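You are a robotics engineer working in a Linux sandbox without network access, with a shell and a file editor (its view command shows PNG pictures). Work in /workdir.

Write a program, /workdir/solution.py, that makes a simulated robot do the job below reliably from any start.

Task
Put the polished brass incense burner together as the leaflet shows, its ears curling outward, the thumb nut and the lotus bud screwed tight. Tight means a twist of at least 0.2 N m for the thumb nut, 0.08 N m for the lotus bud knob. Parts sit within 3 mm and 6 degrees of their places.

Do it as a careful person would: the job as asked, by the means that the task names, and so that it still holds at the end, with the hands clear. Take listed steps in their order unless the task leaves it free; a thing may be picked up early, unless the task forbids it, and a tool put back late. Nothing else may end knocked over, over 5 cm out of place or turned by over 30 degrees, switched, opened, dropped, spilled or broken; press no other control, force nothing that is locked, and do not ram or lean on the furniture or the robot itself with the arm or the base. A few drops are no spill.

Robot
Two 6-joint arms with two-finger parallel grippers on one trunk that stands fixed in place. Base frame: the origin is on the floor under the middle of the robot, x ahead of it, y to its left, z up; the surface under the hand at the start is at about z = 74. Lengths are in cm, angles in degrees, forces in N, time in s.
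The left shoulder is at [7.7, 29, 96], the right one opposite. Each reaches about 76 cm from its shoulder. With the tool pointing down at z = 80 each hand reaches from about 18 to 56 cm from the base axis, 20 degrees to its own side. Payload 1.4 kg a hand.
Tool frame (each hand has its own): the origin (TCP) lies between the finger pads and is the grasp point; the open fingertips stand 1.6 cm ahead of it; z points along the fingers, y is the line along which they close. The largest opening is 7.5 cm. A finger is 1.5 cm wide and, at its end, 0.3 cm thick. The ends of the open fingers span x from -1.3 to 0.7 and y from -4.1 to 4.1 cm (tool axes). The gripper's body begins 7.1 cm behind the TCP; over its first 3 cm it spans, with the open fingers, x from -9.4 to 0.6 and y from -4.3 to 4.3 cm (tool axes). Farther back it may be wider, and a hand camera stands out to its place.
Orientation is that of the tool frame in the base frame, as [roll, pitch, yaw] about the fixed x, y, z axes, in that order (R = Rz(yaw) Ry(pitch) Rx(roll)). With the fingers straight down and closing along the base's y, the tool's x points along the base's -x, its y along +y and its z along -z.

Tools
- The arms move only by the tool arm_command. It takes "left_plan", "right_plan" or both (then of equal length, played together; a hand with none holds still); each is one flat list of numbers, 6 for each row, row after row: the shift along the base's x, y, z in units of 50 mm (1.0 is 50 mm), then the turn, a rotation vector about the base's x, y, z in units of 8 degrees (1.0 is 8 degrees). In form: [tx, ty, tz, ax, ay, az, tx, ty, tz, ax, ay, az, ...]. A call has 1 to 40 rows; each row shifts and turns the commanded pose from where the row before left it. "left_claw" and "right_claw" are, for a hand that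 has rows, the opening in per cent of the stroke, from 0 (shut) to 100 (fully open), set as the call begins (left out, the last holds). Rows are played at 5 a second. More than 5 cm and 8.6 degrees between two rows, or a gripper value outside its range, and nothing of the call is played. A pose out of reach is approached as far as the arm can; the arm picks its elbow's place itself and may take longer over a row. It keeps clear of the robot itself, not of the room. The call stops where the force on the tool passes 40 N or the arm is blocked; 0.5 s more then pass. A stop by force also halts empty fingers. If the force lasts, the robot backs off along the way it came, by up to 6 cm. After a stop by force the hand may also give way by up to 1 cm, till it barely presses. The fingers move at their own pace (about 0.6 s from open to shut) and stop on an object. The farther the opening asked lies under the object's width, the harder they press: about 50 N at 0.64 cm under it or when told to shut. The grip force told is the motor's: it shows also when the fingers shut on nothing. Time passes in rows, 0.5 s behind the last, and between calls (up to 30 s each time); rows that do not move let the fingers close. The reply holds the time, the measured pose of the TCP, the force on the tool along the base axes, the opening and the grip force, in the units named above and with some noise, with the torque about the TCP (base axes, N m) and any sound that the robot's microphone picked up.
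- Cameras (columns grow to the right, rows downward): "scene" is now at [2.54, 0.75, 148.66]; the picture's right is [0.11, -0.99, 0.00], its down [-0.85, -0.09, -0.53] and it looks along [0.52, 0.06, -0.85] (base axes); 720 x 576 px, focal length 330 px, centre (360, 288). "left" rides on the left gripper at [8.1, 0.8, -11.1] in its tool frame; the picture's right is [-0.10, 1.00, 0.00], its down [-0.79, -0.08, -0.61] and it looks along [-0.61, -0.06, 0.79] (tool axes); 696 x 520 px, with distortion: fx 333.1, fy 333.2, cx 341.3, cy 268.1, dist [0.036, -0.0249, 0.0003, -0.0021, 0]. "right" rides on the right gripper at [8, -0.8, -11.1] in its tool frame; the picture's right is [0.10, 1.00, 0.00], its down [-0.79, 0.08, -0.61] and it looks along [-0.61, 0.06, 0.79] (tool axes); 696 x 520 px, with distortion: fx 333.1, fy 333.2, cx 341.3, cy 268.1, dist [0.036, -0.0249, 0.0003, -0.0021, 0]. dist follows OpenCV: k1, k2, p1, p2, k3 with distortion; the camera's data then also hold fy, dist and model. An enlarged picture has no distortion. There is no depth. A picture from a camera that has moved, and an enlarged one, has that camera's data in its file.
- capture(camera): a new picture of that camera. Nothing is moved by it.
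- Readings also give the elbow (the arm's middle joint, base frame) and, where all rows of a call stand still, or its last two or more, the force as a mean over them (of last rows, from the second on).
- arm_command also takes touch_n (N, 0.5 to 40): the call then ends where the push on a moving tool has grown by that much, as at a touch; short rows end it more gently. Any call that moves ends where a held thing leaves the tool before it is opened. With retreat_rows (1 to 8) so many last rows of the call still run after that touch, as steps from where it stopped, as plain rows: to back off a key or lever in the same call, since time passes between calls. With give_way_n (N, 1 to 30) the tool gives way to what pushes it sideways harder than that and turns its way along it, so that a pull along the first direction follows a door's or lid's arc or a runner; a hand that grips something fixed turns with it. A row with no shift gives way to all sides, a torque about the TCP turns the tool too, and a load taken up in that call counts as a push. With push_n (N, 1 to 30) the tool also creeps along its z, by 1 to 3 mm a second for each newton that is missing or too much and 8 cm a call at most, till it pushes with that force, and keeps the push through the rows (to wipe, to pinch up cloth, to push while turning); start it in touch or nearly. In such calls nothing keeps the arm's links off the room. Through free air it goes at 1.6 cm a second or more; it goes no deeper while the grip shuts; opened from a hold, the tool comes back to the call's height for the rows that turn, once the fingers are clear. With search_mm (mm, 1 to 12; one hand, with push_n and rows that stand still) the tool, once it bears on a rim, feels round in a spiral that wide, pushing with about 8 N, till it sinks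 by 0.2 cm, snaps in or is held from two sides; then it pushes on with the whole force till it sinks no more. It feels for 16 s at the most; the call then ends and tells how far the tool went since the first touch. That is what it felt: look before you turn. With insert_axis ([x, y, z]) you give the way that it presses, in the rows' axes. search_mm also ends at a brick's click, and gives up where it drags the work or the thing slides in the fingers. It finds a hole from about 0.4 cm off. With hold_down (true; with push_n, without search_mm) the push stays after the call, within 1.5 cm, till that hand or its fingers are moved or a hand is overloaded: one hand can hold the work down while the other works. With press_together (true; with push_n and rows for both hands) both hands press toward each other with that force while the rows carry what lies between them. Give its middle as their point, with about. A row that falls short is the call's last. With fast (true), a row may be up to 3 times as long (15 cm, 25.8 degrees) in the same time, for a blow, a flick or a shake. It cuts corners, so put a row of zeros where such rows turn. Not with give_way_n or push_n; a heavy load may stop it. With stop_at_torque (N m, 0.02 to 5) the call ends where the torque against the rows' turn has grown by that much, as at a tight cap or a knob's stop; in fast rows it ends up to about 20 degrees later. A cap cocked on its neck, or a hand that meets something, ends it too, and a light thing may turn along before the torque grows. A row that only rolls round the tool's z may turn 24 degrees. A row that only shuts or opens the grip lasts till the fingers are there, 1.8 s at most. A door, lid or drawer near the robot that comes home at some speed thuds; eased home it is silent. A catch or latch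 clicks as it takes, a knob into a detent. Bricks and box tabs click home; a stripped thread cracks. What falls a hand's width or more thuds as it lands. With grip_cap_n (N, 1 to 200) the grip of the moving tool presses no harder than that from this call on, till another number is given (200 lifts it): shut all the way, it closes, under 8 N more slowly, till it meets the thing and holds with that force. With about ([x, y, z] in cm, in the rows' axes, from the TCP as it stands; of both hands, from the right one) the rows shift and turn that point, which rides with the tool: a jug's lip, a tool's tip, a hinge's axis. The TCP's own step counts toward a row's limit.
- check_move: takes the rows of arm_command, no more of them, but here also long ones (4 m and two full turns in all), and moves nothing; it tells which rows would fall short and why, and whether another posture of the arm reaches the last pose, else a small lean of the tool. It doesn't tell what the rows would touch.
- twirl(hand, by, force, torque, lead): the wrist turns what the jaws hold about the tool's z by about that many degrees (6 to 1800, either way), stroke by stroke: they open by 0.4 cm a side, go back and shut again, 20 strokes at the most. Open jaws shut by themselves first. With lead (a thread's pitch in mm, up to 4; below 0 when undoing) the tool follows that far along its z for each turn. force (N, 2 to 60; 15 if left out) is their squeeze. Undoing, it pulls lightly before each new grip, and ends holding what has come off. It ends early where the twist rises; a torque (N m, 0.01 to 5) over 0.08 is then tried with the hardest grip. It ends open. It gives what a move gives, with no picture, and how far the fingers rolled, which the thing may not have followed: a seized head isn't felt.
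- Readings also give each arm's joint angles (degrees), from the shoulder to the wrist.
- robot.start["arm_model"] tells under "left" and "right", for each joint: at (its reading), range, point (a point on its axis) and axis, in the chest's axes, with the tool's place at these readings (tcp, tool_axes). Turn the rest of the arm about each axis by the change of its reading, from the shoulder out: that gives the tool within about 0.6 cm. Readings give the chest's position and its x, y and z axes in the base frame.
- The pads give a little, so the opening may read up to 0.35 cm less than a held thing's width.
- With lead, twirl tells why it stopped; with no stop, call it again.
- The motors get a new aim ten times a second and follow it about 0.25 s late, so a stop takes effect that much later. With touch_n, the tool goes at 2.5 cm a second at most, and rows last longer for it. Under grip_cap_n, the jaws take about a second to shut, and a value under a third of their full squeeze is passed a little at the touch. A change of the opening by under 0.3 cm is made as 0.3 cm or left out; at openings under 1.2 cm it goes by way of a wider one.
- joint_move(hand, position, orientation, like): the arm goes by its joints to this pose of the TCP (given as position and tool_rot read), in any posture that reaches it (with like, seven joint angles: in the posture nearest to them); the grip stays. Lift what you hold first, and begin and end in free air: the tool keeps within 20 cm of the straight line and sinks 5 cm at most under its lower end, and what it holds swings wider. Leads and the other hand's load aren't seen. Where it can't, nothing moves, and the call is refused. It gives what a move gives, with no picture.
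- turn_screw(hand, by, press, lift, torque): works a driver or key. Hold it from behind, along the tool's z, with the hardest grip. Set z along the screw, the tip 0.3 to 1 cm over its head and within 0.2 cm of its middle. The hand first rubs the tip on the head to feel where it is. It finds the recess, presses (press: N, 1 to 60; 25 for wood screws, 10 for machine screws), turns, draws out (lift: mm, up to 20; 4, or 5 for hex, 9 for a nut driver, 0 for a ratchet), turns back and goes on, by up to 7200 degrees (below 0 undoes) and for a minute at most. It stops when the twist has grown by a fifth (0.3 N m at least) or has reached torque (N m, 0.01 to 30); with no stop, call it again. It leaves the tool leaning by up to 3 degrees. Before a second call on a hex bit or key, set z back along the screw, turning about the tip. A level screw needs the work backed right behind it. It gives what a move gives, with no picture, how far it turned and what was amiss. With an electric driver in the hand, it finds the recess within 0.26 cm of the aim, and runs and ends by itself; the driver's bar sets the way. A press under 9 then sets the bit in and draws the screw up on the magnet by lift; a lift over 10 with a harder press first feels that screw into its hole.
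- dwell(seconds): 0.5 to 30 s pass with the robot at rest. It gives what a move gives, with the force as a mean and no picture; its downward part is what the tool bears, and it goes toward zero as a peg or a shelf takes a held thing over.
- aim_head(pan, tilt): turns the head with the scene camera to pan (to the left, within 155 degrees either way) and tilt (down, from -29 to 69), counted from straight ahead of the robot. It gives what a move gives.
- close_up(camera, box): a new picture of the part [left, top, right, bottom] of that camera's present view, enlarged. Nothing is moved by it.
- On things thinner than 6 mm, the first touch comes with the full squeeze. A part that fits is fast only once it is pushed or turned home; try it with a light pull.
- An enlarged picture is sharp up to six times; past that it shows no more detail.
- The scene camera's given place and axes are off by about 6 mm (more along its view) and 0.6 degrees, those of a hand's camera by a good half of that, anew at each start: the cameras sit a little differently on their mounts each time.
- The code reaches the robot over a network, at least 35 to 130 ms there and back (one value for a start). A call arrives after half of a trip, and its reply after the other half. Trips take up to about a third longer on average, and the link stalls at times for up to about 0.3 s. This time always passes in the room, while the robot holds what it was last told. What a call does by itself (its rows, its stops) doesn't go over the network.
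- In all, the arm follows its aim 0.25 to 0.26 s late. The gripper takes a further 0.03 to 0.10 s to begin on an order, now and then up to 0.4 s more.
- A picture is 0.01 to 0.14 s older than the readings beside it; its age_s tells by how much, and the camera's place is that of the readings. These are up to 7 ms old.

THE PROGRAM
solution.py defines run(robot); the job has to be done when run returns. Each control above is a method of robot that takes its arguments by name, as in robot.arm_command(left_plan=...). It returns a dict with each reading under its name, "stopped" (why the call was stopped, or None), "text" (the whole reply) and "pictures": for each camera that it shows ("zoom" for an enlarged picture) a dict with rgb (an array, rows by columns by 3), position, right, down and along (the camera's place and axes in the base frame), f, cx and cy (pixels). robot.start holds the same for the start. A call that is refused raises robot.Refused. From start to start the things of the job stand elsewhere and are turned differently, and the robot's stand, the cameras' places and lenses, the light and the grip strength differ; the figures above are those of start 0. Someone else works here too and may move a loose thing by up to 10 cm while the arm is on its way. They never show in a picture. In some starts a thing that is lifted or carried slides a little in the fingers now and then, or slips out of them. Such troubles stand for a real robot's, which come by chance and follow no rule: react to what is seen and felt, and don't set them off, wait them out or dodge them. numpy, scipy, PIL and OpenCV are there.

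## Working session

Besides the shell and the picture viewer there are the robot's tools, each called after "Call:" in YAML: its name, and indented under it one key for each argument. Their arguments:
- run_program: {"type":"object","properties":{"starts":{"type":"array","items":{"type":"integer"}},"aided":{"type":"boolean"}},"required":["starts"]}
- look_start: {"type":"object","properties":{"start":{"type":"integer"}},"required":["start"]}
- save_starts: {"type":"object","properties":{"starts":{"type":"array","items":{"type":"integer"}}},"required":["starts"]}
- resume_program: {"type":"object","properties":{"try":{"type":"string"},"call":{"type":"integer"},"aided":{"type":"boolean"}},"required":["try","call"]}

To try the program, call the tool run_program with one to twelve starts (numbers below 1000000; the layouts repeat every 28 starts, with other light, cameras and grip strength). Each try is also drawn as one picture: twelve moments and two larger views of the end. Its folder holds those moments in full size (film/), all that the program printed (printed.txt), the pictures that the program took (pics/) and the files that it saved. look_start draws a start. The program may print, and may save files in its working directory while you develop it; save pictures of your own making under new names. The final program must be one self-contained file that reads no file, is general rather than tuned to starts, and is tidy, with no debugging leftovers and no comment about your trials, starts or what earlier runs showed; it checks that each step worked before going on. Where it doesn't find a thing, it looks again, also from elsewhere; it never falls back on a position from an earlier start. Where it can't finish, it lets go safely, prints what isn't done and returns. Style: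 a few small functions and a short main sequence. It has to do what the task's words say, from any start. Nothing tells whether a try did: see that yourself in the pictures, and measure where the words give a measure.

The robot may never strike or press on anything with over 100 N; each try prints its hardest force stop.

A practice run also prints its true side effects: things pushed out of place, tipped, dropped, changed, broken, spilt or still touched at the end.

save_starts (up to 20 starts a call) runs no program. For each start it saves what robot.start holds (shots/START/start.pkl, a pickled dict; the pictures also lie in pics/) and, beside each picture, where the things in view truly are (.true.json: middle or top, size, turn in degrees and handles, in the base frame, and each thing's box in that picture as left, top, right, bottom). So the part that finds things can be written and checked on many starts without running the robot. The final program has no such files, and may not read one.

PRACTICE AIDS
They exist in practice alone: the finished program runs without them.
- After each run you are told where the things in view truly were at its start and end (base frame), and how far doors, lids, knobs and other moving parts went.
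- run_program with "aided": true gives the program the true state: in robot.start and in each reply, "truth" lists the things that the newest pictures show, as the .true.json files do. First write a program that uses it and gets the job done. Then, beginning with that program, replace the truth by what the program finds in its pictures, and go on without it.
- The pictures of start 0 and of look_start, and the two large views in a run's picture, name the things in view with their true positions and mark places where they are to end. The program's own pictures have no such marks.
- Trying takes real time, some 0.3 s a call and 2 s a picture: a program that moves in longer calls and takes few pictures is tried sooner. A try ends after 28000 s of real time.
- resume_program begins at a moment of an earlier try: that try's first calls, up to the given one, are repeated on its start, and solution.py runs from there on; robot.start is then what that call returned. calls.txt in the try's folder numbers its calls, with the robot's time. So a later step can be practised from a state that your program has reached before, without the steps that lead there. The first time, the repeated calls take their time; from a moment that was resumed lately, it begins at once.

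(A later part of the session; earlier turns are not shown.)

```bash
cd /workdir; cat src/d_arm.py src/e_plan.py
```

```text
# The arms

STIFFNESS = np.array([80, 80, 80, 10, 10, 10])  # N m a radian
PLAY = np.radians([0.3, 0.8, 0.65, 0.6, 0.5, 0.5])  # how far friction lets each joint rest from its aim
LIMITS = np.radians([[-130, -80, 12, -70, -85, -116], [130, 110, 158, 101, 85, 116]])
FADE = np.array([2.3, -2.0, 1.75, -1.5, 1.25, -1.0, 0.8, -0.55, 0.3, 0])
PALM = Mesh(*[box(10, 8.6, z, z + 1.95, -4.4) for z in (-11, -9.05)], *[box(7, 7, z, z + 3, -4.4) for z in (-20, -17, -14)],
            box(4, 4.6, -14, -9.7, 8.4), box(6, 3, -13, -10, 3.5))
CORNERS = np.array([(x, side * y, z) for side in (-1, 1) for x, y, z in ((-9.4, 4.3, -7.1), (10.4, 2.3, -9.7), (10.4, 2.3, -14),
                                                                         (-7.9, 3.5, -20), (-0.9, 3.5, -20))])
PLATFORM = (16, 85.5)  # x and z of the top front edge of what the arms stand on


class Trouble(Exception):
    """A step that didn't work."""


class Linkage:
    """An arm's geometry. Its angles (radians): heading, shoulder, elbow, wrist pitch, wrist yaw and roll."""

    def __init__(self, start, side):
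        model = start["arm_model"][side]
        p, axis = np.array(model["point"]) + start["chest position"], np.array(model["axis"][6])
        hub = p[6] + axis * ((p[5] - p[6]) @ axis)
        tool = pose(np.add(model["tcp"], start["chest position"]), np.transpose(model["tool_axes"]))
        self.base, self.hub = np.r_[p[0, :2], p[1, 2]], apply(inv(tool), hub)
        self.lengths = norm(np.diff([self.base, p[1], p[3], p[4], hub], axis=0), axis=1)

    def tool(self, q):
        T = pose(self.base)
        for axis, angle, link in zip((Z, Y, Y, Y, X, Z), q, (*np.array([X, Z, Z, Z]) * self.lengths[:, None], 0 * Z, -self.hub)):
            T = T @ pose(rotation=turn(axis, np.degrees(angle))) @ pose(link)
        return T

    def angles(self, T):
        """The angles for one pose or for a stack of them."""
        offset, upper, fore, wrist = self.lengths
        x, y, z = np.moveaxis(T[..., :3, :3] @ self.hub + T[..., :3, 3] - self.base, -1, 0)
        heading = np.arctan2(y, x)
        facing = Rot.from_rotvec(heading[..., None] * Z).inv() * Rot.from_matrix(T[..., :3, :3])
        pitch, yaw, roll = np.moveaxis(facing.as_euler("YXZ"), -1, 0)
        pitch = pitch % (2 * np.pi)
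        r, z = np.hypot(x, y) - offset - wrist * np.sin(pitch), z - wrist * np.cos(pitch)
        elbow = np.arccos(np.clip((r * r + z * z - upper ** 2 - fore ** 2) / (2 * upper * fore), -1, 1))
        shoulder = np.arctan2(r, z) - np.arctan2(fore * np.sin(elbow), upper + fore * np.cos(elbow))
        return np.stack([heading, shoulder, elbow, pitch - shoulder - elbow, yaw, roll], -1)

    def jacobian(self, q):
        T = self.tool(q)
        return np.array([difference(T, self.tool(q + 1e-4 * e)) / 1e-4 for e in np.eye(6)]).T


class Hand(Linkage):
    """An arm with its gripper and camera. Poses given to it and by it are true ones, as the cameras see them."""

    def __init__(self, robot, side):
        super().__init__(robot.start, side)
        self.robot, self.side, self.lens = robot, side, robot.start["pictures"][side]
        self.note(robot.start)
        self.mount = inv(self.read) @ View(self.lens).read
        self.aim, self.droop, self.error = self.angles(self.read), np.zeros(6), np.zeros(6)
        self.held, self.grasp, self.empty_droop = None, None, np.zeros(6)

    def note(self, reply):
        self.read = pose(reply[self.side + "_position"],
                         Rot.from_euler("xyz", reply[self.side + "_tool_rot"], degrees=True).as_matrix())
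        self.gap, self.reply = reply[self.side + "_finger_gap"], reply

    def facing(self, T):
        return Rot.from_rotvec(self.angles(T)[..., :1] * Z)

    def offset(self, T, read, sign):
        """T moved by the error of the readings, which turns with the arm's heading."""
        shift, twist = (self.facing(read).apply(sign * e) for e in np.split(self.error, 2))
        T = T.copy()
        T[..., :3, 3] += shift
        T[..., :3, :3] = Rot.from_rotvec(twist).as_matrix() @ T[..., :3, :3]
        return T

    def pose(self):
        return self.offset(self.read, self.read, 1)

    def joints(self, T):
        """The joint readings at which the tool is truly at T."""
        return self.angles(self.offset(T, self.offset(T, self.offset(T, T, -1), -1), -1))

    def ease(self, T):
        """How far the poses are from the arm's limits, from the table and from the robot's own platform; 1 is ample."""
        q = np.stack([self.angles(T), self.joints(T)])
        room = np.degrees(np.minimum(q - LIMITS[0] - np.radians([0, 0, 12, 0, 0, 0]), LIMITS[1] - q)).min((0, -1))
        x, y, z = np.moveaxis(T[..., :3, :] @ np.c_[CORNERS, np.ones(len(CORNERS))].T, -2, 0)
        away = np.hypot(x - self.base[0], y - self.base[1]).min(-1)
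        above = np.maximum(x - PLATFORM[0], z - PLATFORM[1]).min(-1)
        return np.min([room / 12, z.min(-1) - TABLE - 0.7, (away - 12) / 4, (above - 1) / 2], axis=0)

    def cloud(self, gap):
        """Points on the gripper and on what it holds, in the tool's frame."""
        load = [apply(inv(self.grasp), self.held.shape.cloud)] if self.held else []
        return np.concatenate([Mesh(*fingers(gap)).cloud, PALM.cloud, *load])

    def bearing(self, T, point, load):
        """What the joint aims need on top to bear a load (N) that hangs at a point of the tool's frame."""
        return self.jacobian(self.joints(T)).T @ np.r_[Z, np.cross(T[:3, :3] @ point, Z)] * load / 100 / STIFFNESS

    def aim_for(self, T):
        """The joint aims that bring the tool to T under its load."""
        extra = self.bearing(T, apply(inv(self.grasp), self.held.shape.middle), self.held.weight) if self.held else 0
        return np.clip(self.joints(T) + self.droop + extra, *LIMITS)

    def shake(self, q):
        """A step of every joint through its friction, signed so that the tool stays nearly still."""
        steps = PLAY * (np.indices([2] * 6).reshape(6, -1).T * 2 - 1)[32:]
        return steps[norm(steps @ self.jacobian(q)[:3].T, axis=1).argmin()]

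    def call(self, control, **arguments):
        try:
            self.note(getattr(self.robot, control)(**arguments))
        except self.robot.Refused as refusal:
            raise Trouble(f"the {self.side} arm refused a move ({refusal})")

    def play(self, aims, gap=None, **options):
        """Plays joint aims, one a row, the fingers going to the gap. Tells whether an asked-for stop ended it."""
        if gap is not None:
            options[self.side + "_claw"] = float(np.clip(gap / 0.075, 0, 100))
        path = [self.aim]
        for q in np.clip(aims, *LIMITS):
            step = norm(difference(self.tool(path[-1]), self.tool(q)).reshape(2, 3), axis=1) / [4.5, np.radians(8.2)]
            path += list(np.linspace(path[-1], q, int(step.max() / (3 if "fast" in options else 1)) + 2)[1:])
        for first in range(1, len(path), 40):
            batch = path[first:first + 40]
            tools = [self.tool(q) for q in (self.aim, *batch)]
            rows = np.array([difference(A, B) for A, B in zip(tools, tools[1:])]) / np.repeat([5, np.radians(8)], 3)
            self.call("arm_command", **{self.side + "_plan": rows.ravel().tolist()}, **options)
            self.aim = self.angles(self.read) if self.reply["stopped"] else batch[-1]
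            dbg_reply(self)  # dbg
            if self.reply["stopped"] and "torque" not in self.reply["stopped"]:
                raise Trouble(f"the {self.side} arm was {self.reply['stopped']}")
            if self.reply["stopped"]:
                return True
        return False

    def paced(self, poses, step):
        """Joint aims along the poses that start and end gently, at most step cm apart."""
        aims = np.array([self.aim, *map(self.aim_for, poses)])
        tools = [self.tool(q) for q in aims]
        moves = np.array([difference(A, B) for A, B in zip(tools, tools[1:])])
        way = np.cumsum(np.r_[0, np.maximum(norm(moves[:, :3], axis=1) / step, np.degrees(norm(moves[:, 3:], axis=1)) / 7) + 1e-6])
        count = int(way[-1]) + 4
        speed = np.minimum(1, np.minimum(np.arange(1, count + 1), np.arange(count, 0, -1)) / 3)
        return np.array([np.interp(np.cumsum(speed) / speed.sum() * way[-1], way, q) for q in aims.T]).T

    def settle(self, aims):
        """Plays the aims and shakes the joints loose at the last."""
        self.play([*aims, *(aims[-1] + FADE[:, None] * self.shake(aims[-1]))])

    def move(self, poses, step=2.5, gain=1.0):
        """Goes along the poses. That share of what it then misses the last by is learnt as droop."""
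        self.settle(self.paced(poses, step))
        self.droop += gain * (self.joints(poses[-1]) - self.angles(self.read))

    def height(self, seat):
        return (self.pose() @ inv(self.grasp) - seat)[2, 3]

    def line(self, T):
        start = self.pose()
        return [nudged(start, t * difference(start, T)) for t in (0.25, 0.5, 0.75, 1)]

    def reach(self, T, within=0.1, step=1.5):
        for gain in (0.8, 0.5, 0.4):
            self.move(self.line(T), step, gain)
            if norm(difference(self.pose(), T) * [1, 1, 0.5, 6, 6, 6]) < within:
                break

    def grip(self, gap):
        self.play([self.aim] * 5, gap)

    def holds(self, part):
        return -0.45 < self.gap - part.width < 0.4 and self.reply[self.side + "_gripper_force"] > 10

    def check_grip(self, part):
        if not self.holds(part):
            self.call("dwell", seconds=1)
        if not self.holds(part):
            raise Trouble(f"the {part.name} is not in the fingers")

    def take(self, part, grasp):
        self.held, self.grasp, self.empty_droop = part, grasp, self.droop.copy()

    def unload(self):
        self.held, self.droop = None, self.empty_droop

    def picture(self, points, margin):
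        """An enlarged picture that holds the points, with margin cm round them."""
        local = apply(inv(self.pose() @ self.mount), points)
        size, f = np.array(self.lens["rgb"].shape[1::-1]), self.lens["f"]
        uv = np.clip(f * local[:, :2] / np.maximum(local[:, 2:], 3) + [self.lens["cx"], self.lens["cy"]], 0, size)
        scale = f / local[:, 2].mean()
        half = size * np.clip((np.maximum(np.ptp(uv, axis=0) / 2 + margin * scale, 5.5 * scale) / size).max(), 1 / 12, 0.5)
        middle = np.clip((uv.min(0) + uv.max(0)) / 2, half, size - half)
        view = View(self.robot.close_up(camera=self.side, box=np.r_[middle - half, middle + half].astype(int).tolist())["pictures"]["zoom"])
        view.T = self.pose() @ self.mount
        view.fingers = Fingers(view, self)
        return view

    def learn(self, view):
        """Takes the error of the readings from a view whose true pose has been found."""
        self.error = self.facing(self.read).inv().apply(difference(self.read, view.fingers.T).reshape(2, 3)).ravel()

    def calibrate(self):
        """Finds where the camera sits on the gripper, from its picture of the open fingers."""
        view = self.picture(apply(self.pose(), [(0, -3, -1), (0, 3, 1)]), 2.5)
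        body = Body(view.fingers.mesh)
        body.T = likeliest(view, body, [pose(d * view.T[:3, 2]) @ self.pose() for d in np.arange(-1, 1.1, 0.25)], (), 1.2)[0]
        if fit([view], [body], {body: doubt(0.3, 0.3, 0.3, 0.3)}, (), (8, 5, 3))[0] > 0.6:
            self.mount = inv(body.T) @ view.T
        dbg('calibrate', self.side, (inv(self.pose()) @ body.T)[:3, 3])  # dbg


class Fingers:
    """A hand's fingers, which ride with the camera of a view."""

    def __init__(self, view, hand):
        self.view, self.mesh, self.mount = view, Mesh(*fingers(hand.gap)), hand.mount

    @property
    def T(self):
        return self.view.T @ inv(self.mount)


# Planning grasps

STROKE = 190  # degrees that a part is screwed at one grip
PITCH, THREAD = 0.1, 0.7  # of both threads: a turn, and how high a part sits on its stud before it takes
Plan = namedtuple("Plan", "merit effort regrips hand start grasp goal")


def clearance(tree, points, T):
    return tree.query(apply(T, points), distance_upper_bound=4)[0].clip(0, 4).min()


def opening(part):
    return part.width + 2.2


def handiness(hand, part, poses, back, up, grasps=None):
    """How easily the hand holds the part at each pose (rows) by each grasp (columns), also when it has drawn back
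    and up by so much. 1 is ample, below 0 it can't."""
    tools = poses[:, None] @ (part.grasps if grasps is None else grasps)
    foot = (poses[:, 2, :3] @ part.mesh.cloud.T).min(1) + poses[:, 2, 3]
    corners = np.concatenate(fingers(opening(part))).reshape(-1, 3)
    merit = np.minimum(1.2, 4 * ((tools[..., 2, :3] @ corners.T).min(-1) + tools[..., 2, 3] - foot[:, None]))
    merit[(tools[..., 2, 2] > 0) | (norm(tools[..., :3, 3] - hand.base, axis=-1) > 78)] = -1
    for T in (tools, raised(backed(tools, back), up)):
        if (merit > 0).any():
            merit[merit > 0] = np.minimum(merit[merit > 0], hand.ease(T[merit > 0]))
    return merit


def seat_handiness(hand, part, seats):
    """The same at the seats, where a part that is screwed is held from straight above, at the start of a stroke."""
    merit = handiness(hand, part, seats, 0, part.entry + 2)
    if part.twist:
        roll = hand.joints((seats[:, None] @ part.grasps).reshape(-1, 4, 4))[:, 5].reshape(merit.shape)
        merit[(part.grasps[:, 2, 2] > -0.999) | (np.abs(np.degrees(roll) + STROKE / 2) > 8)] = -1
    return merit


def roomiest(tree, points, tools, merit, effort, ample):
    """Of the tool poses, the best in merit less effort, once its clearance counts too. Gives (merit, effort, index)."""
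    best = (-1, 9, 0)
    for i in np.argsort(effort - merit):
        if merit[i] > max(0, best[0] - best[1] + effort[i]):
            best = max(best, (min(merit[i], (clearance(tree, points, tools[i]) - 0.3) / ample), effort[i], i), key=lambda b: b[0] - b[1])
    return best


def best_grasp(hand, part, tree, goals, worth, regrips):
    """The hand's best plan to take the part to one of the goals, given their worth for each grasp."""
    starts = np.array(spun(part.T, part.symmetry))
    first = handiness(hand, part, starts, 5.5, 0)
    wide, narrow = hand.cloud(opening(part)), hand.cloud(part.width + 0.8)
    best, bound = Plan(-1, 0, regrips, hand, None, None, None), np.minimum(first.max(0), worth.max(0))
    leaning = 0.2 * (part.grasps[:, 2, 2] + 1)
    for j in np.argsort(leaning - bound)[:300]:
        if bound[j] > max(0, best.merit - best.effort + leaning[j]):
            picks, ends = starts @ part.grasps[j], goals @ part.grasps[j]
            a = roomiest(tree, wide, picks, first[:, j], 0.1 * np.abs(hand.joints(picks) - hand.aim).sum(1), 1.2)
            b = roomiest(tree, narrow[narrow[:, 2] < -0.5], ends, worth[:, j], 0.05 * np.abs(hand.joints(ends)[:, 4:]).sum(1), 0.6)
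            plan = Plan(min(a[0], b[0]), a[1] + b[1] + leaning[j], regrips, hand, starts[a[2]], part.grasps[j], goals[b[2]])
            if plan.merit > 0 and (best.grasp is None or plan.merit - plan.effort > best.merit - best.effort):
                best = plan
    return best


def lay_downs(part, tree, spots):
    """Poses on bare table in which the part can be set down."""
    rests = [T for rotation in part.lays for T in resting(part.shape, rotation, range(0, 360, 20))]
    return np.array([pose(spot) @ T for spot in spots if tree.query(spot)[0] > 5 + part.shape.size / 2 for T in rests])


def settled(part, T):
    """The pose that the part comes to rest in when it is let go on the table at T."""
    rests = [R for mesh, rotation, _ in part.rests if mesh is part.shape for R in resting(mesh, rotation, range(0, 360, 5))]
    return pose([*apply(T, part.shape.middle)[:2], TABLE]) @ min(rests, key=lambda R: norm((R - T)[:3, :3]))


def nearest_lay_down(hand, tree, spots):
    """The nearest pose on bare table in which the hand can set down what it holds."""
    part, places = hand.held, lay_downs(hand.held, tree, spots)
    merit = handiness(hand, part, places, 5.5, 0, hand.grasp[None])[:, 0]
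    effort = 0.1 * np.abs(hand.joints(places @ hand.grasp) - hand.aim).sum(1)
    merit, _, best = roomiest(tree, hand.cloud(opening(part)), places @ hand.grasp, merit, effort, 1.2)
    if merit <= 0:
        raise Trouble(f"there is no room to set the {part.name} down")
    return places[best]


def settable(part, poses):
    """Whether the part can go to its seat from each of the poses: a slot's direction shows only from above."""
    return (poses[..., 2, 2] > 0.8) | (part.symmetry is not BOTH)


def best_plan(part, hands, free, tree, seats, spots):
    """The next grasp for one of the free hands. It takes the part to a seat or, where that is too awkward,
    to a place on the table from which either hand gets it there with the fewest new grips."""
    worth = {hand: seat_handiness(hand, part, seats) for hand in hands}
    plans = [best_grasp(hand, part, tree, seats, worth[hand] * settable(part, part.T), 0) for hand in free]
    places = lay_downs(part, tree, spots)
    if max(plan.merit for plan in plans) < 0.45 and len(places):
        holds = {hand: handiness(hand, part, places, 5.5, 0) for hand in hands}
        for regrips in (1, 2, 3):
            value = np.max([np.minimum(holds[hand], worth[hand].max(0)).max(1) for hand in hands], axis=0)
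            value *= settable(part, places) | (regrips > 1)
            worth = {hand: np.minimum(holds[hand], value[:, None]) for hand in hands}
            plans += [best_grasp(hand, part, tree, places, worth[hand], regrips) for hand in free]
            if max(plan.merit for plan in plans) > 0.6:
                break
    plan = max(plans, key=lambda p: min(p.merit, 0.7) - 0.25 * p.regrips - 0.3 * p.effort - 9 * (p.grasp is None))
    dbg('plan', part.name, [round(float(p.merit), 2) for p in plans], plan.hand.side, plan.regrips, *([] if plan.grasp is None else [np.degrees(plan.hand.joints(T @ plan.grasp)).round().astype(int) for T in (plan.start, plan.goal)] + [plan.goal[:3, 3].round(), plan.goal[:3, 2].round(1)]))  # dbg
    if plan.grasp is None:
        raise Trouble(f"the {part.name} can't be reached")
    return plan
```

```bash
cd /workdir; cat src/f_job.py
```

```text
# The job

WORK = pose([27.8, -5.3, TABLE], turn(Z, 117))  # the plinth's pose at which the hands reach every seat
TRIES = [np.zeros(6)] + [np.r_[r * turn(Z, 60 * k + 180 * r) @ X, 0, 0, 0.05 * (k % 3 - 1)] for r in (0.17, 0.33) for k in range(6)]


def aimed(place, yaw, lean=0):
    """The tool pointing down at a place, leaning forward along the yaw."""
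    return pose(place, turn(Z, yaw) @ turn(Y, -lean) @ DOWN)


def levelled(T, height):
    return pose([*T[:2, 3], height], turn(Z, np.degrees(np.arctan2(T[1, 0], T[0, 0]))))


def register(view, bodies, others, radius):
    """Finds a hand view's true pose from bodies whose places are known. Gives the best share of a body's edges seen."""
    start, tries = view.T, []
    for depth in (-0.6, -0.3, 0, 0.3, 0.6):
        view.T = pose(depth * radius * start[:3, 2]) @ start
        score, shift = best_shift(view, bodies, [view.fingers, *others], radius)
        tries.append((score, pose(-shift) @ view.T))
    view.T = max(tries, key=lambda t: t[0])[1]
    return max(fit([view], bodies, {view: doubt(1, 1, 3, 3)}, [view.fingers, *others], (20, 12, 6, 3)))


class Job:
    def __init__(self, robot):
        self.robot, self.parts = robot, burner()
        self.hands = [Hand(robot, side) for side in ("left", "right")]
        self.plinth, self.built, self.holders, self.spots = self.parts[0], [], [], []
        self.placed = None  # the hand and the seat, once the part in work has been let go on the burner

    def other(self, hand):
        return self.hands[hand is self.hands[0]]

    def around(self, *but):
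        return [body for body in self.parts + self.holders if body.T is not None and body not in but]

    def obstacles(self, but, *points):
        return cKDTree(np.concatenate([np.zeros((1, 3)), *points, *[body.cloud() for body in self.around(but)]]))

    def on_burner(self, T):
        return bool(self.built) and T is not None and norm((T - self.plinth.T)[:2, 3]) < 9 and T[2, 3] > TABLE + 1.5

    def seats(self, part):
        """The poses that the part may end in."""
        if part is self.plinth:
            return np.array([WORK])
        taken = [p.T[:3, 3] for p in self.built if p.shape.size == part.shape.size]
        seats = [T @ part.seat for T in spun(part.base.T, ROUND if part.symmetry is ROUND else BOTH)]
        return np.array([T for T in seats if all(norm(T[:3, 3] - p) > 3 for p in taken)])

    def plan(self, part, free):
        return best_plan(part, self.hands, free, self.obstacles(part), self.seats(part), self.spots)

    # Moving through the air

    def travel(self, hand, goal):
        """Goes to the goal by the joints, in an arch high enough to clear what stands on the table."""
        other = self.other(hand)
        tree, points = self.obstacles(hand.held, apply(other.pose(), other.cloud(other.gap))), hand.cloud(hand.gap)
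        t = np.linspace(0, 1, 21)
        share = np.clip(1.3 * t - 0.15, 0, 1)[:, None]
        level = [hand.tool(q) for q in (1 - share) * hand.angles(hand.pose()) + share * hand.angles(goal)]
        enough = min(2.5, 0.8 * clearance(tree, points, level[0]), 0.8 * clearance(tree, points, goal))
        paths = []
        for height in (0, 3, 6, 9, 12, 16):
            arch = [raised(T, height * min(1, 5 * s, 5 - 5 * s)) for T, s in zip(level, t)]
            arch = [hand.tool(np.clip(hand.angles(T), *LIMITS)) for T in arch[1:-1]] + [goal]
            room = min(min(clearance(tree, points, T), apply(T, points)[:, 2].min() - TABLE - 0.5) for T in arch[1:-2])
            paths.append((min(enough, room) - height / 1000, arch))
        dbg('travel', hand.side, goal[:3, 3], np.degrees(hand.joints(goal)).round(), [round(float(p[0]), 1) for p in paths], level=2)  # dbg
        hand.move(max(paths, key=lambda path: path[0])[1], 2.5 if hand.held else 4)

    def park(self, hand, elsewhere=False):
        """Takes the hand out of the head's sight of the table."""
        side = np.sign(hand.base[1])
        T = aimed([16, 56 * side, 102], 68 * side) if elsewhere else aimed([26, 44 * side, 98], 30 * side)
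        if norm(difference(hand.pose(), T)[:3]) > 6:
            self.travel(hand, T)

    def lookout(self, hand):
        """The hand's pose beside the burner in which its camera looks across at it."""
        side = np.sign(hand.base[1])
        return aimed(self.plinth.T[:3, 3] + [4, 22 * side, 21], -93 * side, 45)

    def watch(self, hand):
        if norm(difference(hand.pose(), self.lookout(hand))[:3]) > 2.5:
            self.travel(hand, self.lookout(hand))
            hand.grip(7.5)

    # Seeing

    def survey(self, elsewhere=False):
        """Finds the burner, as far as it is built, and the loose parts from the head."""
        for hand in self.hands:
            self.park(hand, elsewhere)
        view = head_view(self.robot)
        mask, self.spots = brass(view), bare_spots(view)
        if self.built:
            local = [inv(self.plinth.T) @ part.T for part in self.built]
            whole = Mesh(*[apply(T, stack) for T, part in zip(local, self.built) for stack in part.shape.stacks])
            _, found = find(view, mask, [(whole, UP, ROUND)])
            if found is not None:
                found = min(spun(levelled(found, TABLE), BOTH), key=lambda T: norm(difference(T, self.plinth.T)))
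                dbg('burner', dd(self.plinth.T, found))  # dbg
                for T, part in zip(local, self.built):
                    part.T = found @ T
        loose = [part for part in self.parts if part not in self.built]
        for part in sorted(loose, key=lambda p: (-max(p.shape.breadth, 3), p is loose[0])):
            mesh, T = find(view, mask, part.rests)
            if T is not None or not self.on_burner(part.T):
                part.mesh, part.T = mesh, T
        dbg_view('survey', [view], self.around())  # dbg
        dbg('survey', len(self.spots), [(p.name[:6], None if p.T is None else p.middle().round().tolist() + [round(p.T[2, 2], 2)]) for p in self.parts if p not in self.built])  # dbg

    def look(self, hand, part, radius=3.5):
        """Finds a standing part, and with it the hand's own true pose, in the hand's picture."""
        view = hand.picture(part.cloud(), radius)
        others = [body for body in self.around(part) if norm(body.middle() - part.middle()) < 14]
        register(view, [part], others, radius)
        if part.symmetry is BOTH and settable(part, part.T):
            part.T = likeliest(view, part, spun(part.T, within(85)), [view.fingers], 0.1)[0]
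        loose = {view: doubt(1, 1, 2, 2), part: doubt(0.2, 0.2, 5 if part.base else 0.2, 5)}
        shown, = fit([view], [part], loose, [view.fingers, *others], (10, 6, 4, 2.5))
        dbg_view('look ' + part.name, [view], [part], others)  # dbg
        dbg('look', part.name, round(shown, 2), 'jump', dd(hand.pose(), view.fingers.T), 'part', part.middle(), part.T[:3, 2], dbg_truth(self, part))  # dbg
        if shown < 0.56:
            raise Trouble(f"the {part.name} is not where it was")
        hand.learn(view)

    def see_grasp(self, hand, view):
        """Finds how the held part lies in the fingers, which it may have slid or swung in."""
        part, tool = hand.held, view.fingers.T
        swings = [tool @ pose(PAD * Z, turn(Y, angle)) @ pose(-PAD * Z) @ inv(hand.grasp) for angle in (0, -6, 6, -14, 14)]
        tries = []
        for part.T in [swings[0], *likeliest(view, part, swings, [view.fingers], 1)[:2]]:
            tries.append((*fit([view], [part], {part: doubt(0.3, 0.3, 4, 4)}, [view.fingers], (14, 8, 4)), part.T))
        dbg('   grasp', np.round([t[0] for t in tries], 2), level=2)  # dbg
        hand.grasp = inv(max(tries, key=lambda t: t[0] + 0.04 * (t is tries[0]))[1]) @ tool

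    def observe(self, hand, part, radius):
        """Finds the part, held over the burner or standing on it, in the pictures of both hands."""
        helper, before = self.other(hand), hand.pose()
        if hand.held:
            hand.check_grip(part)
            part.T = before @ inv(hand.grasp)
        points = np.concatenate([part.cloud(), part.base.cloud()])
        own, side = hand.picture(points, radius), helper.picture(np.concatenate([points, self.plinth.cloud()]), radius)
        rest = [Body(body.mesh, body.T) for body in self.built if body not in (part, part.base)]
        old = hand.grasp  # dbg
        if hand.held:
            self.see_grasp(hand, own)
        seen = [register(own, [part.base, *rest], [part], radius)]
        if hand.held:
            part.T = own.fingers.T @ inv(hand.grasp)
        seen.append(register(side, [part.base, *rest], [part, own.fingers], max(radius, 2.5)))
        loose = {own: doubt(1, 1, 3, 3), side: doubt(1, 1, 3, 3), part: doubt(0.3, 0.3, 3, 3)}
        loose.update({body: doubt(0.1, 0.1, 0.5, 2) for body in rest})
        shown = fit([own, side], [part, part.base, *rest], loose, [own.fingers, side.fingers], (14, 8, 4, 2.5))
        dbg_view('observe ' + part.name, [own, side], [part, part.base, *rest], [own.fingers])  # dbg
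        dbg('observe', np.round(seen, 2), np.round(shown, 2), 'jump', dd(before, own.fingers.T), 'slid', dd(inv(old), inv(own.fingers.T) @ part.T) if hand.held else '')  # dbg
        if min(seen) < 0.5 or shown[0] < 0.4:
            raise Trouble(f"the {'burner' if min(seen) < 0.5 else part.name} is not seen where it should be")
        hand.learn(own)
        helper.learn(side)
        if hand.held:
            hand.grasp = inv(part.T) @ hand.pose()

    # Taking and setting down

    def pick(self, part):
        """Grips the part with the hand that is better placed. Gives the plan."""
        if part.T is None:
            raise Trouble(f"the {part.name} is not in sight")
        plan = self.plan(part, self.hands)
        hand, helper = plan.hand, self.other(plan.hand)
        if self.built and norm((part.middle() - self.lookout(helper)[:3, 3])[:2]) > 22:
            self.watch(helper)
        else:
            self.park(helper)
        hand.grip(opening(part))
        for _ in range(4):
            self.travel(hand, backed(plan.start @ plan.grasp, 5.5))
            self.look(hand, part)
            plan = self.plan(part, [hand])
            off = difference(hand.pose(), backed(plan.start @ plan.grasp, 5.5))
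            if norm(off[:3]) < 2.5 and norm(off[3:]) < 0.25:
                break
        else:
            raise Trouble(f"the hand doesn't come to rest over the {part.name}")
        part.T = plan.start
        hand.reach(backed(part.T @ plan.grasp, 2.5), 0.4)
        self.look(hand, part, 1.2)
        hand.reach(part.T @ plan.grasp, 0.2)
        hand.grip(0)
        dbg('grip', part.name, hand.gap, hand.reply[hand.side + '_gripper_force'], dd(part.T @ plan.grasp, hand.pose()))  # dbg
        hand.check_grip(part)
        if part.mesh is not part.shape:
            self.holders.append(Body(Mesh(HOLDER), part.T))
        part.mesh = part.shape
        hand.take(part, plan.grasp)
        return plan

    def lift(self, hand, height):
        hand.move(hand.line(raised(hand.pose(), height)), 1)
        dbg('lift', hand.gap, np.degrees(hand.droop - hand.empty_droop))  # dbg
        hand.check_grip(hand.held)

    def release(self, hand):
        """Lets go of a part that has come to rest, and draws back."""
        part, T = hand.held, hand.pose()
        part.T = T @ inv(hand.grasp)
        hand.unload()
        hand.move([T], gain=0)
        hand.grip(part.width + 1.2)
        hand.move(hand.line(backed(hand.pose(), 5.5)), 1.5)

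    def sink(self, hand, seat, depth):
        """Lets the held part straight down till it is depth cm over the seat, or till it catches. Gives its height."""
        above = hand.height(seat)
        while True:
            goal = max(above - 1.2, depth - 0.4)
            hand.move(hand.line(raised(seat, goal) @ hand.grasp), 0.25, gain=0)
            before, above = above, hand.height(seat)
            dbg('   sink', round(goal, 2), dd(seat, hand.pose() @ inv(hand.grasp)), hand.gap)  # dbg
            if above < depth + 0.1 or above > goal + 0.5 or above > before - 0.2:
                return above

    def put_down(self, hand, goal):
        """Sets the held part down on the table."""
        part = hand.held
        self.travel(hand, raised(goal @ hand.grasp, 3))
        self.sink(hand, goal, -3)
        self.release(hand)
        part.T = settled(part, part.T)
        self.look(hand, part, 2.5)

    def let_go(self, hand):
        """Leaves the hand empty and drawn back. What it still holds is set down on the table first."""
        part = hand.held
        if part and hand.holds(part) and part.lays:
            self.lift(hand, 2 + part.entry * self.on_burner(hand.pose() @ inv(hand.grasp)))
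            self.put_down(hand, nearest_lay_down(hand, self.obstacles(part), self.spots))
        elif part and hand.holds(part):
            self.release(hand)
        elif part or hand.gap < 7:
            if part:
                hand.unload()
            hand.grip(min(7.5, hand.gap + 1.5))
            hand.move(hand.line(backed(hand.pose(), 3)), 1.5, gain=0)

    def fetch(self, part):
        """Gets the part into a hand in a grasp that suits its seat, setting it down and gripping anew on the way if need be."""
        for _ in range(6):
            plan = self.pick(part)
            self.lift(plan.hand, 4 + part.entry * self.on_burner(part.T))
            if plan.regrips == 0:
                return plan
            self.put_down(plan.hand, plan.goal)
        raise Trouble(f"no grip on the {part.name} suits its seat")

    # Building

    def plinth_miss(self):
        """How far the plinth is from its working place, as a share of what is allowed."""
        if self.plinth.T is None:
            raise Trouble("the plinth is not in sight")
        self.plinth.T = min(spun(levelled(self.plinth.T, TABLE), BOTH), key=lambda T: norm(difference(T, WORK)))
        return norm(difference(self.plinth.T, WORK) / [2.5, 2.5, 1, 1, 1, 0.2])

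    def bring_plinth(self):
        """Slides the plinth to where both hands reach over it, bearing most of its weight."""
        for _ in range(3):
            if self.plinth_miss() < 1:
                return
            hand, start = self.pick(self.plinth).hand, self.plinth.T
            for T in 2 * [pose([WORK[0, 3], *start[1:3, 3]], start[:3, :3])] + 2 * [WORK]:
                hand.move(hand.line(T @ hand.grasp), 1.2, gain=0)
            dbg('drag', dd(T @ hand.grasp, hand.pose()))  # dbg
            self.release(hand)
            self.survey()
        raise Trouble("the plinth doesn't get to where the hands reach over it")

    def align(self, hand, seat):
        """Brings the held part just over its seat."""
        part = hand.held
        goal = raised(seat, part.entry + 0.7)
        for _ in range(4):
            hand.reach(goal @ hand.grasp, 0.15)
            self.observe(hand, part, 1.2)
            miss = difference(part.T, goal)
            dbg('   miss', miss[:3], np.degrees(miss[3:]))  # dbg
            if norm(miss[:3]) < 0.4 and norm(miss[3:]) < 0.04:
                return
        raise Trouble(f"the {part.name} doesn't stay over its place")

    def feel_in(self, hand, seat):
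        """Lets the held part down into its seat, or onto the start of its thread. Where it catches, it is lifted a little
        and tried beside. A thread's mouth is shallow, so the top of the stud is felt for first."""
        part, depth, above = hand.held, 0, hand.held.entry
        if part.twist:
            beside = pose(0.45 * hand.pose()[:3, 1]) @ seat
            hand.reach(raised(beside, above + 0.35) @ hand.grasp, 0.1)
            above = self.sink(hand, beside, part.entry - 0.1)
            depth = THREAD + np.clip(above - part.entry, -0.3, 0.3)
        for step in TRIES:
            hand.reach(raised(nudged(seat, step), above + 0.35) @ hand.grasp, 0.08)
            above = self.sink(hand, nudged(seat, step), depth)
            if above < depth + min(0.3, (part.entry - THREAD * (part.twist > 0)) / 2):
                return True
        return False

    def insert(self, hand, seat):
        part = hand.held
        for _ in range(3):
            self.align(hand, seat)
            if self.feel_in(hand, seat):
                self.observe(hand, part, 0.8)
                dbg('   seated', dd(seat, part.T), dbg_truth(self, part))  # dbg
                if (part.T - seat)[2, 3] < 0.35 + THREAD * (part.twist > 0):
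                    return
            hand.move(hand.line(raised(seat, part.entry + 1.5) @ hand.grasp), 0.5, gain=0)
        raise Trouble(f"the {part.name} doesn't go in")

    def sweep(self, hand, part, seat):
        """Turns the hand over the seat to learn what keeps it on the thread's axis through a stroke.
        Gives the joint aims for an angle of the stroke, a height over the seat and a push."""
        stations, extra = (STROKE, STROKE / 2, 0), []
        for angle in stations:
            T = raised(spun(seat, [-angle])[0], part.entry + 1.5)
            hand.move([T @ hand.grasp])
            self.observe(hand, part, 1.5)
            extra.append(hand.aim_for(T @ hand.grasp) - hand.angles(T @ hand.grasp))
        grasp, extra = hand.grasp, np.polyfit(stations, extra, 2)

        def aim(angle, height, press=0):
            T = raised(spun(seat, [-angle])[0], height) @ grasp
            return hand.angles(T) + np.polyval(extra, angle) + hand.bearing(T, apply(inv(grasp), 0 * Z), -press)
        return aim

    def stroke(self, hand, part, aim, height, degrees, twist):
        """Grips, presses, turns and lets go. Gives how far it turned before the twist stopped it."""
        press = part.press if height < THREAD / 2 else LIGHT
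        hand.play([aim(0, height)] * 4, gap=0)
        hand.check_grip(part)
        hand.play([aim(0, height, share * press) for share in (0.4, 0.8, 1)])
        angles = np.linspace(0, degrees, int(degrees / 7.2) + 1)
        if hand.play([aim(angle, height, press) for angle in angles], stop_at_torque=twist):
            degrees = min(degrees - 1, degrees - np.degrees(aim(degrees, height) - hand.aim)[5])
        dbg('   stroke', round(height, 2), round(degrees), hand.reply[hand.side + '_ft_force'], hand.reply[hand.side + '_torque'], hand.gap, dbg_truth(self, part))  # dbg
        hand.play([aim(degrees, height)] * 2)
        hand.play([aim(degrees, height + up) for up in (0, 0, 0, 0.9, 1.8)], gap=part.width + 1.2)
        hand.play([aim(angle, height + 1.8) for angle in np.linspace(degrees, 0, int(abs(degrees) / 18) + 2)], fast=True)
        return degrees

    def screw(self, hand, part, seat, aim, height):
        """Turns the held part down its thread till its twist stops two strokes running, then gives it a firm last turn."""
        stops = 0
        for count in range(1, 25):
            degrees = self.stroke(hand, part, aim, height, *((45, 1.5 * part.twist) if stops == 2 else (STROKE, part.twist)))
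            if stops == 2:
                return hand.move(hand.line(backed(hand.pose(), 3.5)), 1.5)
            stops = stops + 1 if degrees < (60 if stops else STROKE) else 0
            height = max(0, height - PITCH * degrees / 360)
            if count % 8 == 0:
                part.T = raised(seat, height)
                self.observe(hand, part, 1)
                height = max(0, (part.T - seat)[2, 3])
                dbg('   height', dd(seat, part.T))  # dbg
                if height > THREAD - 0.2:
                    raise Trouble(f"the {part.name} doesn't take the thread")
            hand.settle([aim(0, height + up) for up in (1.8, 1.2, 0.6, 0)])
        raise Trouble(f"the {part.name} doesn't get tight")

    def confirm(self, hand, part, seat):
        """Checks that the part, let go, sits in its seat."""
        self.observe(hand, part, 1.5)
        miss = difference(seat, part.T)
        dbg('   confirm', dd(seat, part.T), dbg_truth(self, part))  # dbg
        if norm(miss[:2]) > 0.6 or miss[2] > 0.3 or norm(miss[3:5]) > 0.12:
            raise Trouble(f"the {part.name} doesn't sit in its place")
        part.T, self.placed = seat, None

    def approach(self, hand, part, seat):
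        self.watch(self.other(hand))
        self.travel(hand, raised(seat, part.entry + 2.5) @ hand.grasp)
        self.observe(hand, part, 4)

    def install(self, part):
        plan = self.fetch(part)
        hand, seat = plan.hand, plan.goal
        self.approach(hand, part, seat)
        aim = self.sweep(hand, part, seat) if part.twist else None
        self.insert(hand, seat)
        self.placed, part.T = (hand, seat), seat
        if part.twist:
            height = hand.height(seat)
            hand.unload()
            self.screw(hand, part, seat, aim, height)
        else:
            self.release(hand)
        self.confirm(hand, part, seat)

    def resume(self, part):
        """Goes on with a part that has been let go on the burner."""
        (hand, seat), self.placed = self.placed, None
        hand.grip(opening(part))
        self.approach(hand, part, seat)
        if part.twist and (part.T - seat)[2, 3] < THREAD - 0.15:
            self.placed, aim = (hand, seat), self.sweep(hand, part, seat)
            height = max(0, (part.T - seat)[2, 3])
            hand.settle([aim(0, height + up) for up in (1.8, 1.2, 0.6, 0)])
            self.screw(hand, part, seat, aim, height)
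        self.confirm(hand, part, seat)
```

```bash
cd /workdir; cat src/g_run.py src/x_dbg.py tools/main_dev.py tools/build.py tools/ed.py tools/summ.sh tools/ins.py tools/dv.py
```

```text
def build(job, part):
    """Puts one part in its place, with a fresh look and a new try after each step that fails. Tells whether it worked."""
    for attempt in range(7):
        try:
            for hand in job.hands if attempt else ():
                job.let_go(hand)
            if attempt and not job.placed:
                job.survey(elsewhere=attempt % 3 == 2)
            if part is job.plinth:
                job.bring_plinth()
            elif job.placed:
                job.resume(part)
            else:
                job.install(part)
            job.built.append(part)
            checkpoint(job, part.name.replace(' ', '_'))  # dbg
            return True
        except Trouble as trouble:
            print(f"Trying again: {trouble}.")
            dbg('TROUBLE', trouble)  # dbg
    return False


def clear_hands(job):
    for hand in job.hands:
        for step in (job.let_go, job.park):
            try:
                step(hand)
            except Trouble as trouble:
                print(f"While drawing back, {trouble}.")


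def run(robot):
    job = Job(robot)
    job.survey()
    for hand in job.hands:
        hand.calibrate()
    checkpoint(job, 'survey')  # dbg
    for part in job.parts:
        if not build(job, part):
            break
    clear_hands(job)
    undone = [part.name for part in job.parts if part not in job.built]
    print("Not in place: " + ", ".join(undone) + "." if undone else "The incense burner is put together.")


import time as _time, pickle as _pickle
np.set_printoptions(suppress=True, linewidth=220, precision=2)
_N = [0]; _LOG = open('log.txt', 'w'); _T0 = _time.time(); _CALLS = [0]
def dd(A, B):
    d = difference(A, B); return np.r_[d[:3], np.degrees(d[3:])]
def dbg(*a, level=1):
    print(f'[{_CALLS[0]} {_time.time()-_T0:.0f}s]', *a, file=_LOG, flush=True) if level == 1 else print('      .', *a, file=_LOG, flush=True)
def dbg_reply(hand):
    r = hand.reply
    odd = [k for k in r if not k.startswith(('left', 'right', 'chest', 'head')) and k not in ('stopped', 'text', 'time_s', 'truth', 'pictures')]
    if odd or r['stopped']: dbg('REPLY', r['stopped'], [(k, r[k]) for k in odd])
def dbg_view(tag, views, bodies, others=()):
    ims = []
    for view in views:
        im = view.rgb.astype(np.uint8); o = [*bodies, *others] + ([view.fingers] if hasattr(view, 'fingers') else [])
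        for b in bodies:
            P, D = visible(view, b, o, 400)
            if len(P) < 1: continue
            for p, _, oo, ss in zip(*nearest_edges(view, b, P, D, 2.5)):
                cv2.circle(im, tuple(np.round(p * 16).astype(int).tolist()), 14, (0, 255, 255) if abs(oo) < 1.5 and ss > .3 else (255, 0, 255), -1, cv2.LINE_AA, 4)
        ims.append(im[::-1, ::-1] if hasattr(view, 'fingers') else im)
    _N[0] += 1; name = f"d{_N[0]:03d}_{tag.replace(' ', '_')}"
    h = min(len(i) for i in ims); cv2.imwrite(name + '.jpg', np.hstack([i[:h] for i in ims])[..., ::-1], [1, 88])
    _pickle.dump(dict(call=_CALLS[0], views=[(v.T, v.read, v.f, v.centre, v.call, (v.fingers.T, v.gap) if hasattr(v, 'fingers') else None) for v in views], bodies=[(getattr(b, 'name', None) or _NAMES.get(len(b.mesh.faces), ''), b.T) for b in bodies]), open(name + '.pkl', 'wb'))
class _Counted:
    def __init__(s, r): s._r = r
    def __getattr__(s, k):
        f = getattr(s._r, k)
        if k in ('start', 'Refused'): return f
        def g(**a):
            _CALLS[0] += 1; return f(**a)
        return g
_vi = View.__init__
def _view_init(s, p): _vi(s, p); s.call = _CALLS[0]
View.__init__ = _view_init
_fi = Fingers.__init__
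def _f_init(s, view, hand): _fi(s, view, hand); view.gap = hand.gap
Fingers.__init__ = _f_init
def checkpoint(job, name):
    st = dict(call=_CALLS[0], built=[p.name for p in job.built], parts=[(p.T, [r[0] for r in p.rests].index(p.mesh) if p.mesh is not p.shape else -1) for p in job.parts], holders=[b.T for b in job.holders], spots=job.spots,
              hands=[{k: (v.name if isinstance(v, Part) else v) for k, v in h.__dict__.items() if k not in ('robot', 'reply', 'lens')} for h in job.hands],
              lens=[{k: (v if k != 'rgb' else v.shape) for k, v in h.lens.items()} for h in job.hands])
    _pickle.dump(st, open(f'ck_{name}.pkl', 'wb')); dbg('CHECKPOINT', name, 'call', _CALLS[0])
def restore(robot, st):
    job = Job.__new__(Job); job.robot, job.parts = robot, burner(); by = {p.name: p for p in job.parts}; job.plinth = job.parts[0]; job.placed = None; _CALLS[0] = st['call']
    for p, (T, h) in zip(job.parts, st['parts']):
        p.T = T; p.mesh = p.shape if h < 0 else p.rests[h][0]
    job.built = [by[n] for n in st['built']]; job.holders = [Body(Mesh(HOLDER), T) for T in st['holders']]; job.spots = st['spots']; job.hands = []
    for d, lens in zip(st['hands'], st['lens']):
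        h = Hand.__new__(Hand); h.__dict__.update(d); h.robot = robot; h.lens = {**lens, 'rgb': np.zeros(lens['rgb'])}; h.held = by.get(h.held); job.hands.append(h)
    return job
_NAMES = {len(p.shape.faces): p.name for p in burner()}
def dbg_truth(job, part):
    if 'truth' not in job.robot.start: return ''
    t = job.robot.capture(camera='right')['truth']; f = lambda n: min([x for x in t if n in x['name']], key=lambda x: norm(x['centre'] - part.middle()), default=None)
    return [x and (x['centre'], x['tilt'], x['yaw']) for x in (f(part.name.split()[-1]), f(part.base.name))]
_run = run
def run(robot):
    robot = _Counted(robot)
    if not STATE: return _run(robot)
    job = restore(robot, STATE)
    for part in job.parts:
        if part not in job.built and not build(job, part): break
    clear_hands(job)
"""build.py final | dev MAIN.py [checkpoint.pkl]"""
import sys,glob,base64
src=''.join(open(f).read() for f in sorted(glob.glob('/workdir/src/[a-w]_*.py')))
if sys.argv[1]=='final':
    src=''.join(l for l in src.splitlines(True) if not l.rstrip().endswith('# dbg'))
else:
    src+=open('/workdir/src/x_dbg.py').read()
    if len(sys.argv)>3:
        import pickle; print('resume at call',pickle.load(open(sys.argv[3],'rb'))['call'])
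        src+=f"import base64\nSTATE=_pickle.loads(base64.b64decode({base64.b64encode(open(sys.argv[3],'rb').read())!r}))\n"
    else: src+='STATE=None\n'
    src+=open(sys.argv[2]).read()
compile(src,'solution.py','exec'); open('/workdir/solution.py','w').write(src)
def sub(f,a,b):
    s=open('/workdir/src/'+f).read(); assert s.count(a)==1,(f,a,s.count(a)); open('/workdir/src/'+f,'w').write(s.replace(a,b))
def between(f,a,b,new):
    s=open('/workdir/src/'+f).read(); i=s.index(a); j=s.index(b,i) if b else len(s); open('/workdir/src/'+f,'w').write(s[:i]+new+s[j:])
# summ.sh RUN : short digest of each start's log
for d in /workdir/runs/$1_start*; do echo "== $d $(tail -1 $d/printed.txt)"; grep -E 'CHECKPOINT|TROUBLE' $d/log.txt | sed -E 's/^\[([0-9]+) [0-9]+s\] CHECKPOINT ([a-z_]+).*/\2@\1/; s/^\[([0-9]+) [0-9]+s\] TROUBLE (.{0,60}).*/<<\1 \2>>/' | tr '\n' ' '; echo; done
"""ins.py RUN: hops per insertion"""
import sys,glob,re
for d in sorted(glob.glob(f'/workdir/runs/{sys.argv[1]}_start*')):
    s='';on=False
    for l in open(d+'/log.txt'):
        if ' plan ' in l: name=re.search(r'plan (\w+ ?[a-z]*)',l)[1].split()[-1]; on=False
        if ' miss ' in l:
            if not on: s+=f' | {name}:'
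            on=True; s+=' m'
        if ' sink ' in l and on: s+=' '+re.findall(r'-?\d+\.\d*',l.split('[')[2])[2][:4]
        if 'TROUBLE' in l: s+=' T'; on=False
    s=re.sub(r'(stem|bowl):( m)+( -?\d\.\d*)+',lambda m:f"{m[1]}:{len(m[0].split())-1}",s)
    print(d[-7:],s)
import json,pickle,glob,os,sys,time
from PIL import Image
for _f in sorted(glob.glob('/workdir/src/[a-w]_*.py')):
    exec(compile(open(_f).read(),_f,'exec'))
np.set_printoptions(suppress=True,linewidth=200,precision=2)
def readpose(r,s): return pose(r[s+'_position'],Rot.from_euler('xyz',r[s+'_tool_rot'],degrees=True).as_matrix())
def dd(A,B):
    d=difference(A,B); return np.r_[d[:3],np.degrees(d[3:])]
def load(path):
    path=path.replace('.png',''); p=json.load(open(path+'.json')); p['rgb']=np.array(Image.open(path+'.png').convert('RGB'))
    v=View(p); v.name=path; return v
def draw(view,bodies,blockers=(),sc=1,flip=False):
    im=cv2.resize(view.rgb.astype(np.uint8),None,fx=sc,fy=sc,interpolation=cv2.INTER_CUBIC)
    for b in bodies:
        P,D=visible(view,b,[*bodies,*blockers],500)[:2]
        if len(P)<1: continue
        uv,n,o,s=nearest_edges(view,b,P,D,2.5)
        for p,oo,ss in zip(uv,o,s):
            cv2.circle(im,tuple(np.round(((p+.5)*sc-.5)*16).astype(int)),14,(0,255,255) if abs(oo)<1.5 and ss>.3 else (255,0,255),-1,cv2.LINE_AA,4)
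    return np.ascontiguousarray(im[::-1,::-1]) if flip else im
def mont(ims,cols,out='/workdir/v/a.png',sc=1):
    h=max(i.shape[0] for i in ims);w=max(i.shape[1] for i in ims)
    M=np.zeros((h*((len(ims)+cols-1)//cols),w*cols,3),np.uint8)
    for k,i in enumerate(ims): M[k//cols*h:k//cols*h+i.shape[0],k%cols*w:k%cols*w+i.shape[1]]=i
    if sc!=1: M=cv2.resize(M,None,fx=sc,fy=sc,interpolation=cv2.INTER_AREA)
    Image.fromarray(M).save(out)
def at(x,y,z,yaw=0): return pose([x,y,z],turn(Z,yaw))
import builtins
builtins.dbg=lambda *a,level=1: print(*a)
builtins.dbg_view=lambda *a: None
class _F: pass
def dviews(path):
    """views and body poses of a dNNN pickle"""
    path=glob.glob(path+'*.pkl')[0]; d=pickle.load(open(path,'rb')); run=os.path.dirname(path); out=[]
    js=[(f,json.load(open(f))) for f in sorted(glob.glob(run+'/pics/*zoom.json'))]
    for T,read,f,c,call,fg in d['views']:
        name=min(js,key=lambda j:norm(np.array(j[1]['position'])-read[:3,3])+abs(j[1]['f']-f)+norm(np.array([j[1]['cx'],j[1]['cy']])-.5-c))[0]
        v=load(name[:-5]); v.T=T; out.append(v)
        if fg: v.fingers=Body(Mesh(*fingers(fg[1])),fg[0]); v.gap=fg[1]
    return out,dict(d['bodies'])
```

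```bash
cd /workdir; bash tools/summ.sh 024; python3 tools/ins.py 024; ls runs | tail -12; ls runs/024_start3 | head -30; ls runs/024_start3 | wc -l; df -h /workdir | tail -1; nproc
```

```text
== /workdir/runs/024_start0 Not in place: first ear, second ear, lid, lotus bud.
survey@7 plinth@26 stem@65 bowl@94 thumb_nut@239 <<293 the first ear is not seen where it should be>> <<299 the first ear is not seen where it should be>> <<312 the first ear is not where it was>> <<325 the first ear is not where it was>> <<338 the first ear is not where it was>> <<351 the first ear is not where it was>> <<364 the first ear is not where it was>> 
== /workdir/runs/024_start10 The incense burner is put together.
survey@8 plinth@27 stem@64 bowl@92 <<203 the thumb nut is not in the fingers>> thumb_nut@256 first_ear@292 second_ear@325 lid@350 <<444 the lotus bud is not in the fingers>> <<450 the lotus bud is not seen where it should be>> lotus_bud@612 
== /workdir/runs/024_start2 The incense burner is put together.
survey@7 plinth@26 stem@61 bowl@89 <<157 the burner is not seen where it should be>> thumb_nut@311 first_ear@337 second_ear@387 lid@413 lotus_bud@582 
== /workdir/runs/024_start3 The incense burner is put together.
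survey@7 plinth@27 stem@61 bowl@92 thumb_nut@236 first_ear@283 second_ear@321 <<331 the left arm was stopped in row 9 (left hand): the held thin>> <<352 the burner is not seen where it should be>> <<377 the left arm was stopped in row 11 (left hand): the held thi>> lid@410 lotus_bud@567 
== /workdir/runs/024_start5 Not in place: thumb nut, first ear, second ear, lid, lotus bud.
survey@7 plinth@27 stem@63 bowl@97 <<113 the thumb nut is not where it was>> <<126 the thumb nut is not where it was>> <<151 the left arm was stopped in row 18 (left hand): the arm was >> <<159 the thumb nut can't be reached>> <<166 the thumb nut can't be reached>> <<172 the thumb nut can't be reached>> <<178 the thumb nut can't be reached>> 
== /workdir/runs/024_start6 Not in place: first ear, second ear, lid, lotus bud.
survey@7 plinth@27 <<37 the left arm was stopped in row 7 (left hand): the held thin>> stem@80 bowl@172 <<182 the right arm was stopped in row 9 (right hand): the held th>> thumb_nut@326 <<337 the burner is not seen where it should be>> <<338 there is no room to set the first ear down>> <<339 there is no room to set the first ear down>> <<340 there is no room to set the first ear down>> <<341 there is no room to set the first ear down>> <<342 there is no room to set the first ear down>> <<343 there is no room to set the first ear down>> 
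== /workdir/runs/024_start7 Not in place: bowl, thumb nut, first ear, second ear, lid, lotus bud.
survey@7 plinth@26 stem@66 <<66 the bowl can't be reached>> <<74 the bowl can't be reached>> <<82 the bowl can't be reached>> <<88 the bowl can't be reached>> <<92 the bowl can't be reached>> <<98 the bowl can't be reached>> <<104 the bowl can't be reached>> 
_start0  | stem:11 | bowl:5 | nut: m 1.36 1.34 1.33 1.32 1.34 0.59 | ear: m 1.65 1.57 1.8 1.9 1.56 1.79 1.89 1.75 0.83 -0.3 T T T T T T T
start10  | stem:10 | bowl:5 | nut: m 1.36 1.36 1.37 1.35 1.35 0.49 T | ear: m 1.84 1.84 1.83 1.86 1.03 0.01 | ear: m 1.66 1.67 1.22 0.37 0.02 | lid: m -0.0 | bud: m m 1.33 1.37 1.39 1.33 1.26 1.29 1.32 1.38 1.35 1.26 1.18 1.26 1.38 0.89 T T | bud: m 0.95 0.72
_start2  | stem:10 | bowl:6 T | nut: m 1.37 1.4 1.39 0.54 | ear: m 0.93 -0.0 | ear: m 1.73 1.81 1.86 1.85 1.97 1.93 1.88 1.51 0.76 0.11 | lid: m -0.0 | bud: m 1.01 0.85
_start3  | stem:9 | bowl:6 | nut: m 1.38 1.37 1.4 1.37 1.37 0.61 | ear: m 1.61 1.62 1.81 1.89 1.82 1.83 1.07 0.03 | ear: m 1.91 1.84 1.9 1.82 0.96 -0.0 T T T | lid: m 0.06 | bud: m 0.96 0.94 0.97 0.94 0.7
_start5  | stem:9 | bowl:6 T T T T T T T
_start6  T | stem:9 | bowl:17 m m 3.1 1.94 0.91 -0.0 T | nut: m 1.4 0.53 T T T T T T T
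_start7  | stem:11 T T T T T T T
022_start1
022_start13
022_start3
022_start6
023_start3
024_start0
024_start10
024_start2
024_start3
024_start5
024_start6
024_start7
calls.txt
ck_bowl.pkl
ck_first_ear.pkl
ck_lid.pkl
ck_lotus_bud.pkl
ck_plinth.pkl
ck_second_ear.pkl
ck_stem.pkl
ck_survey.pkl
ck_thumb_nut.pkl
d001_survey.jpg
d001_survey.pkl
d002_look_plinth.jpg
d002_look_plinth.pkl
d003_look_plinth.jpg
d003_look_plinth.pkl
d004_survey.jpg
d004_survey.pkl
d005_look_stem.jpg
d005_look_stem.pkl
d006_look_stem.jpg
d006_look_stem.pkl
d007_observe_stem.jpg
d007_observe_stem.pkl
d008_observe_stem.jpg
d008_observe_stem.pkl
d009_observe_stem.jpg
d009_observe_stem.pkl
d010_observe_stem.jpg
d010_observe_stem.pkl
154
/dev/vda        252G  2.6G   79G   4% /
2
```

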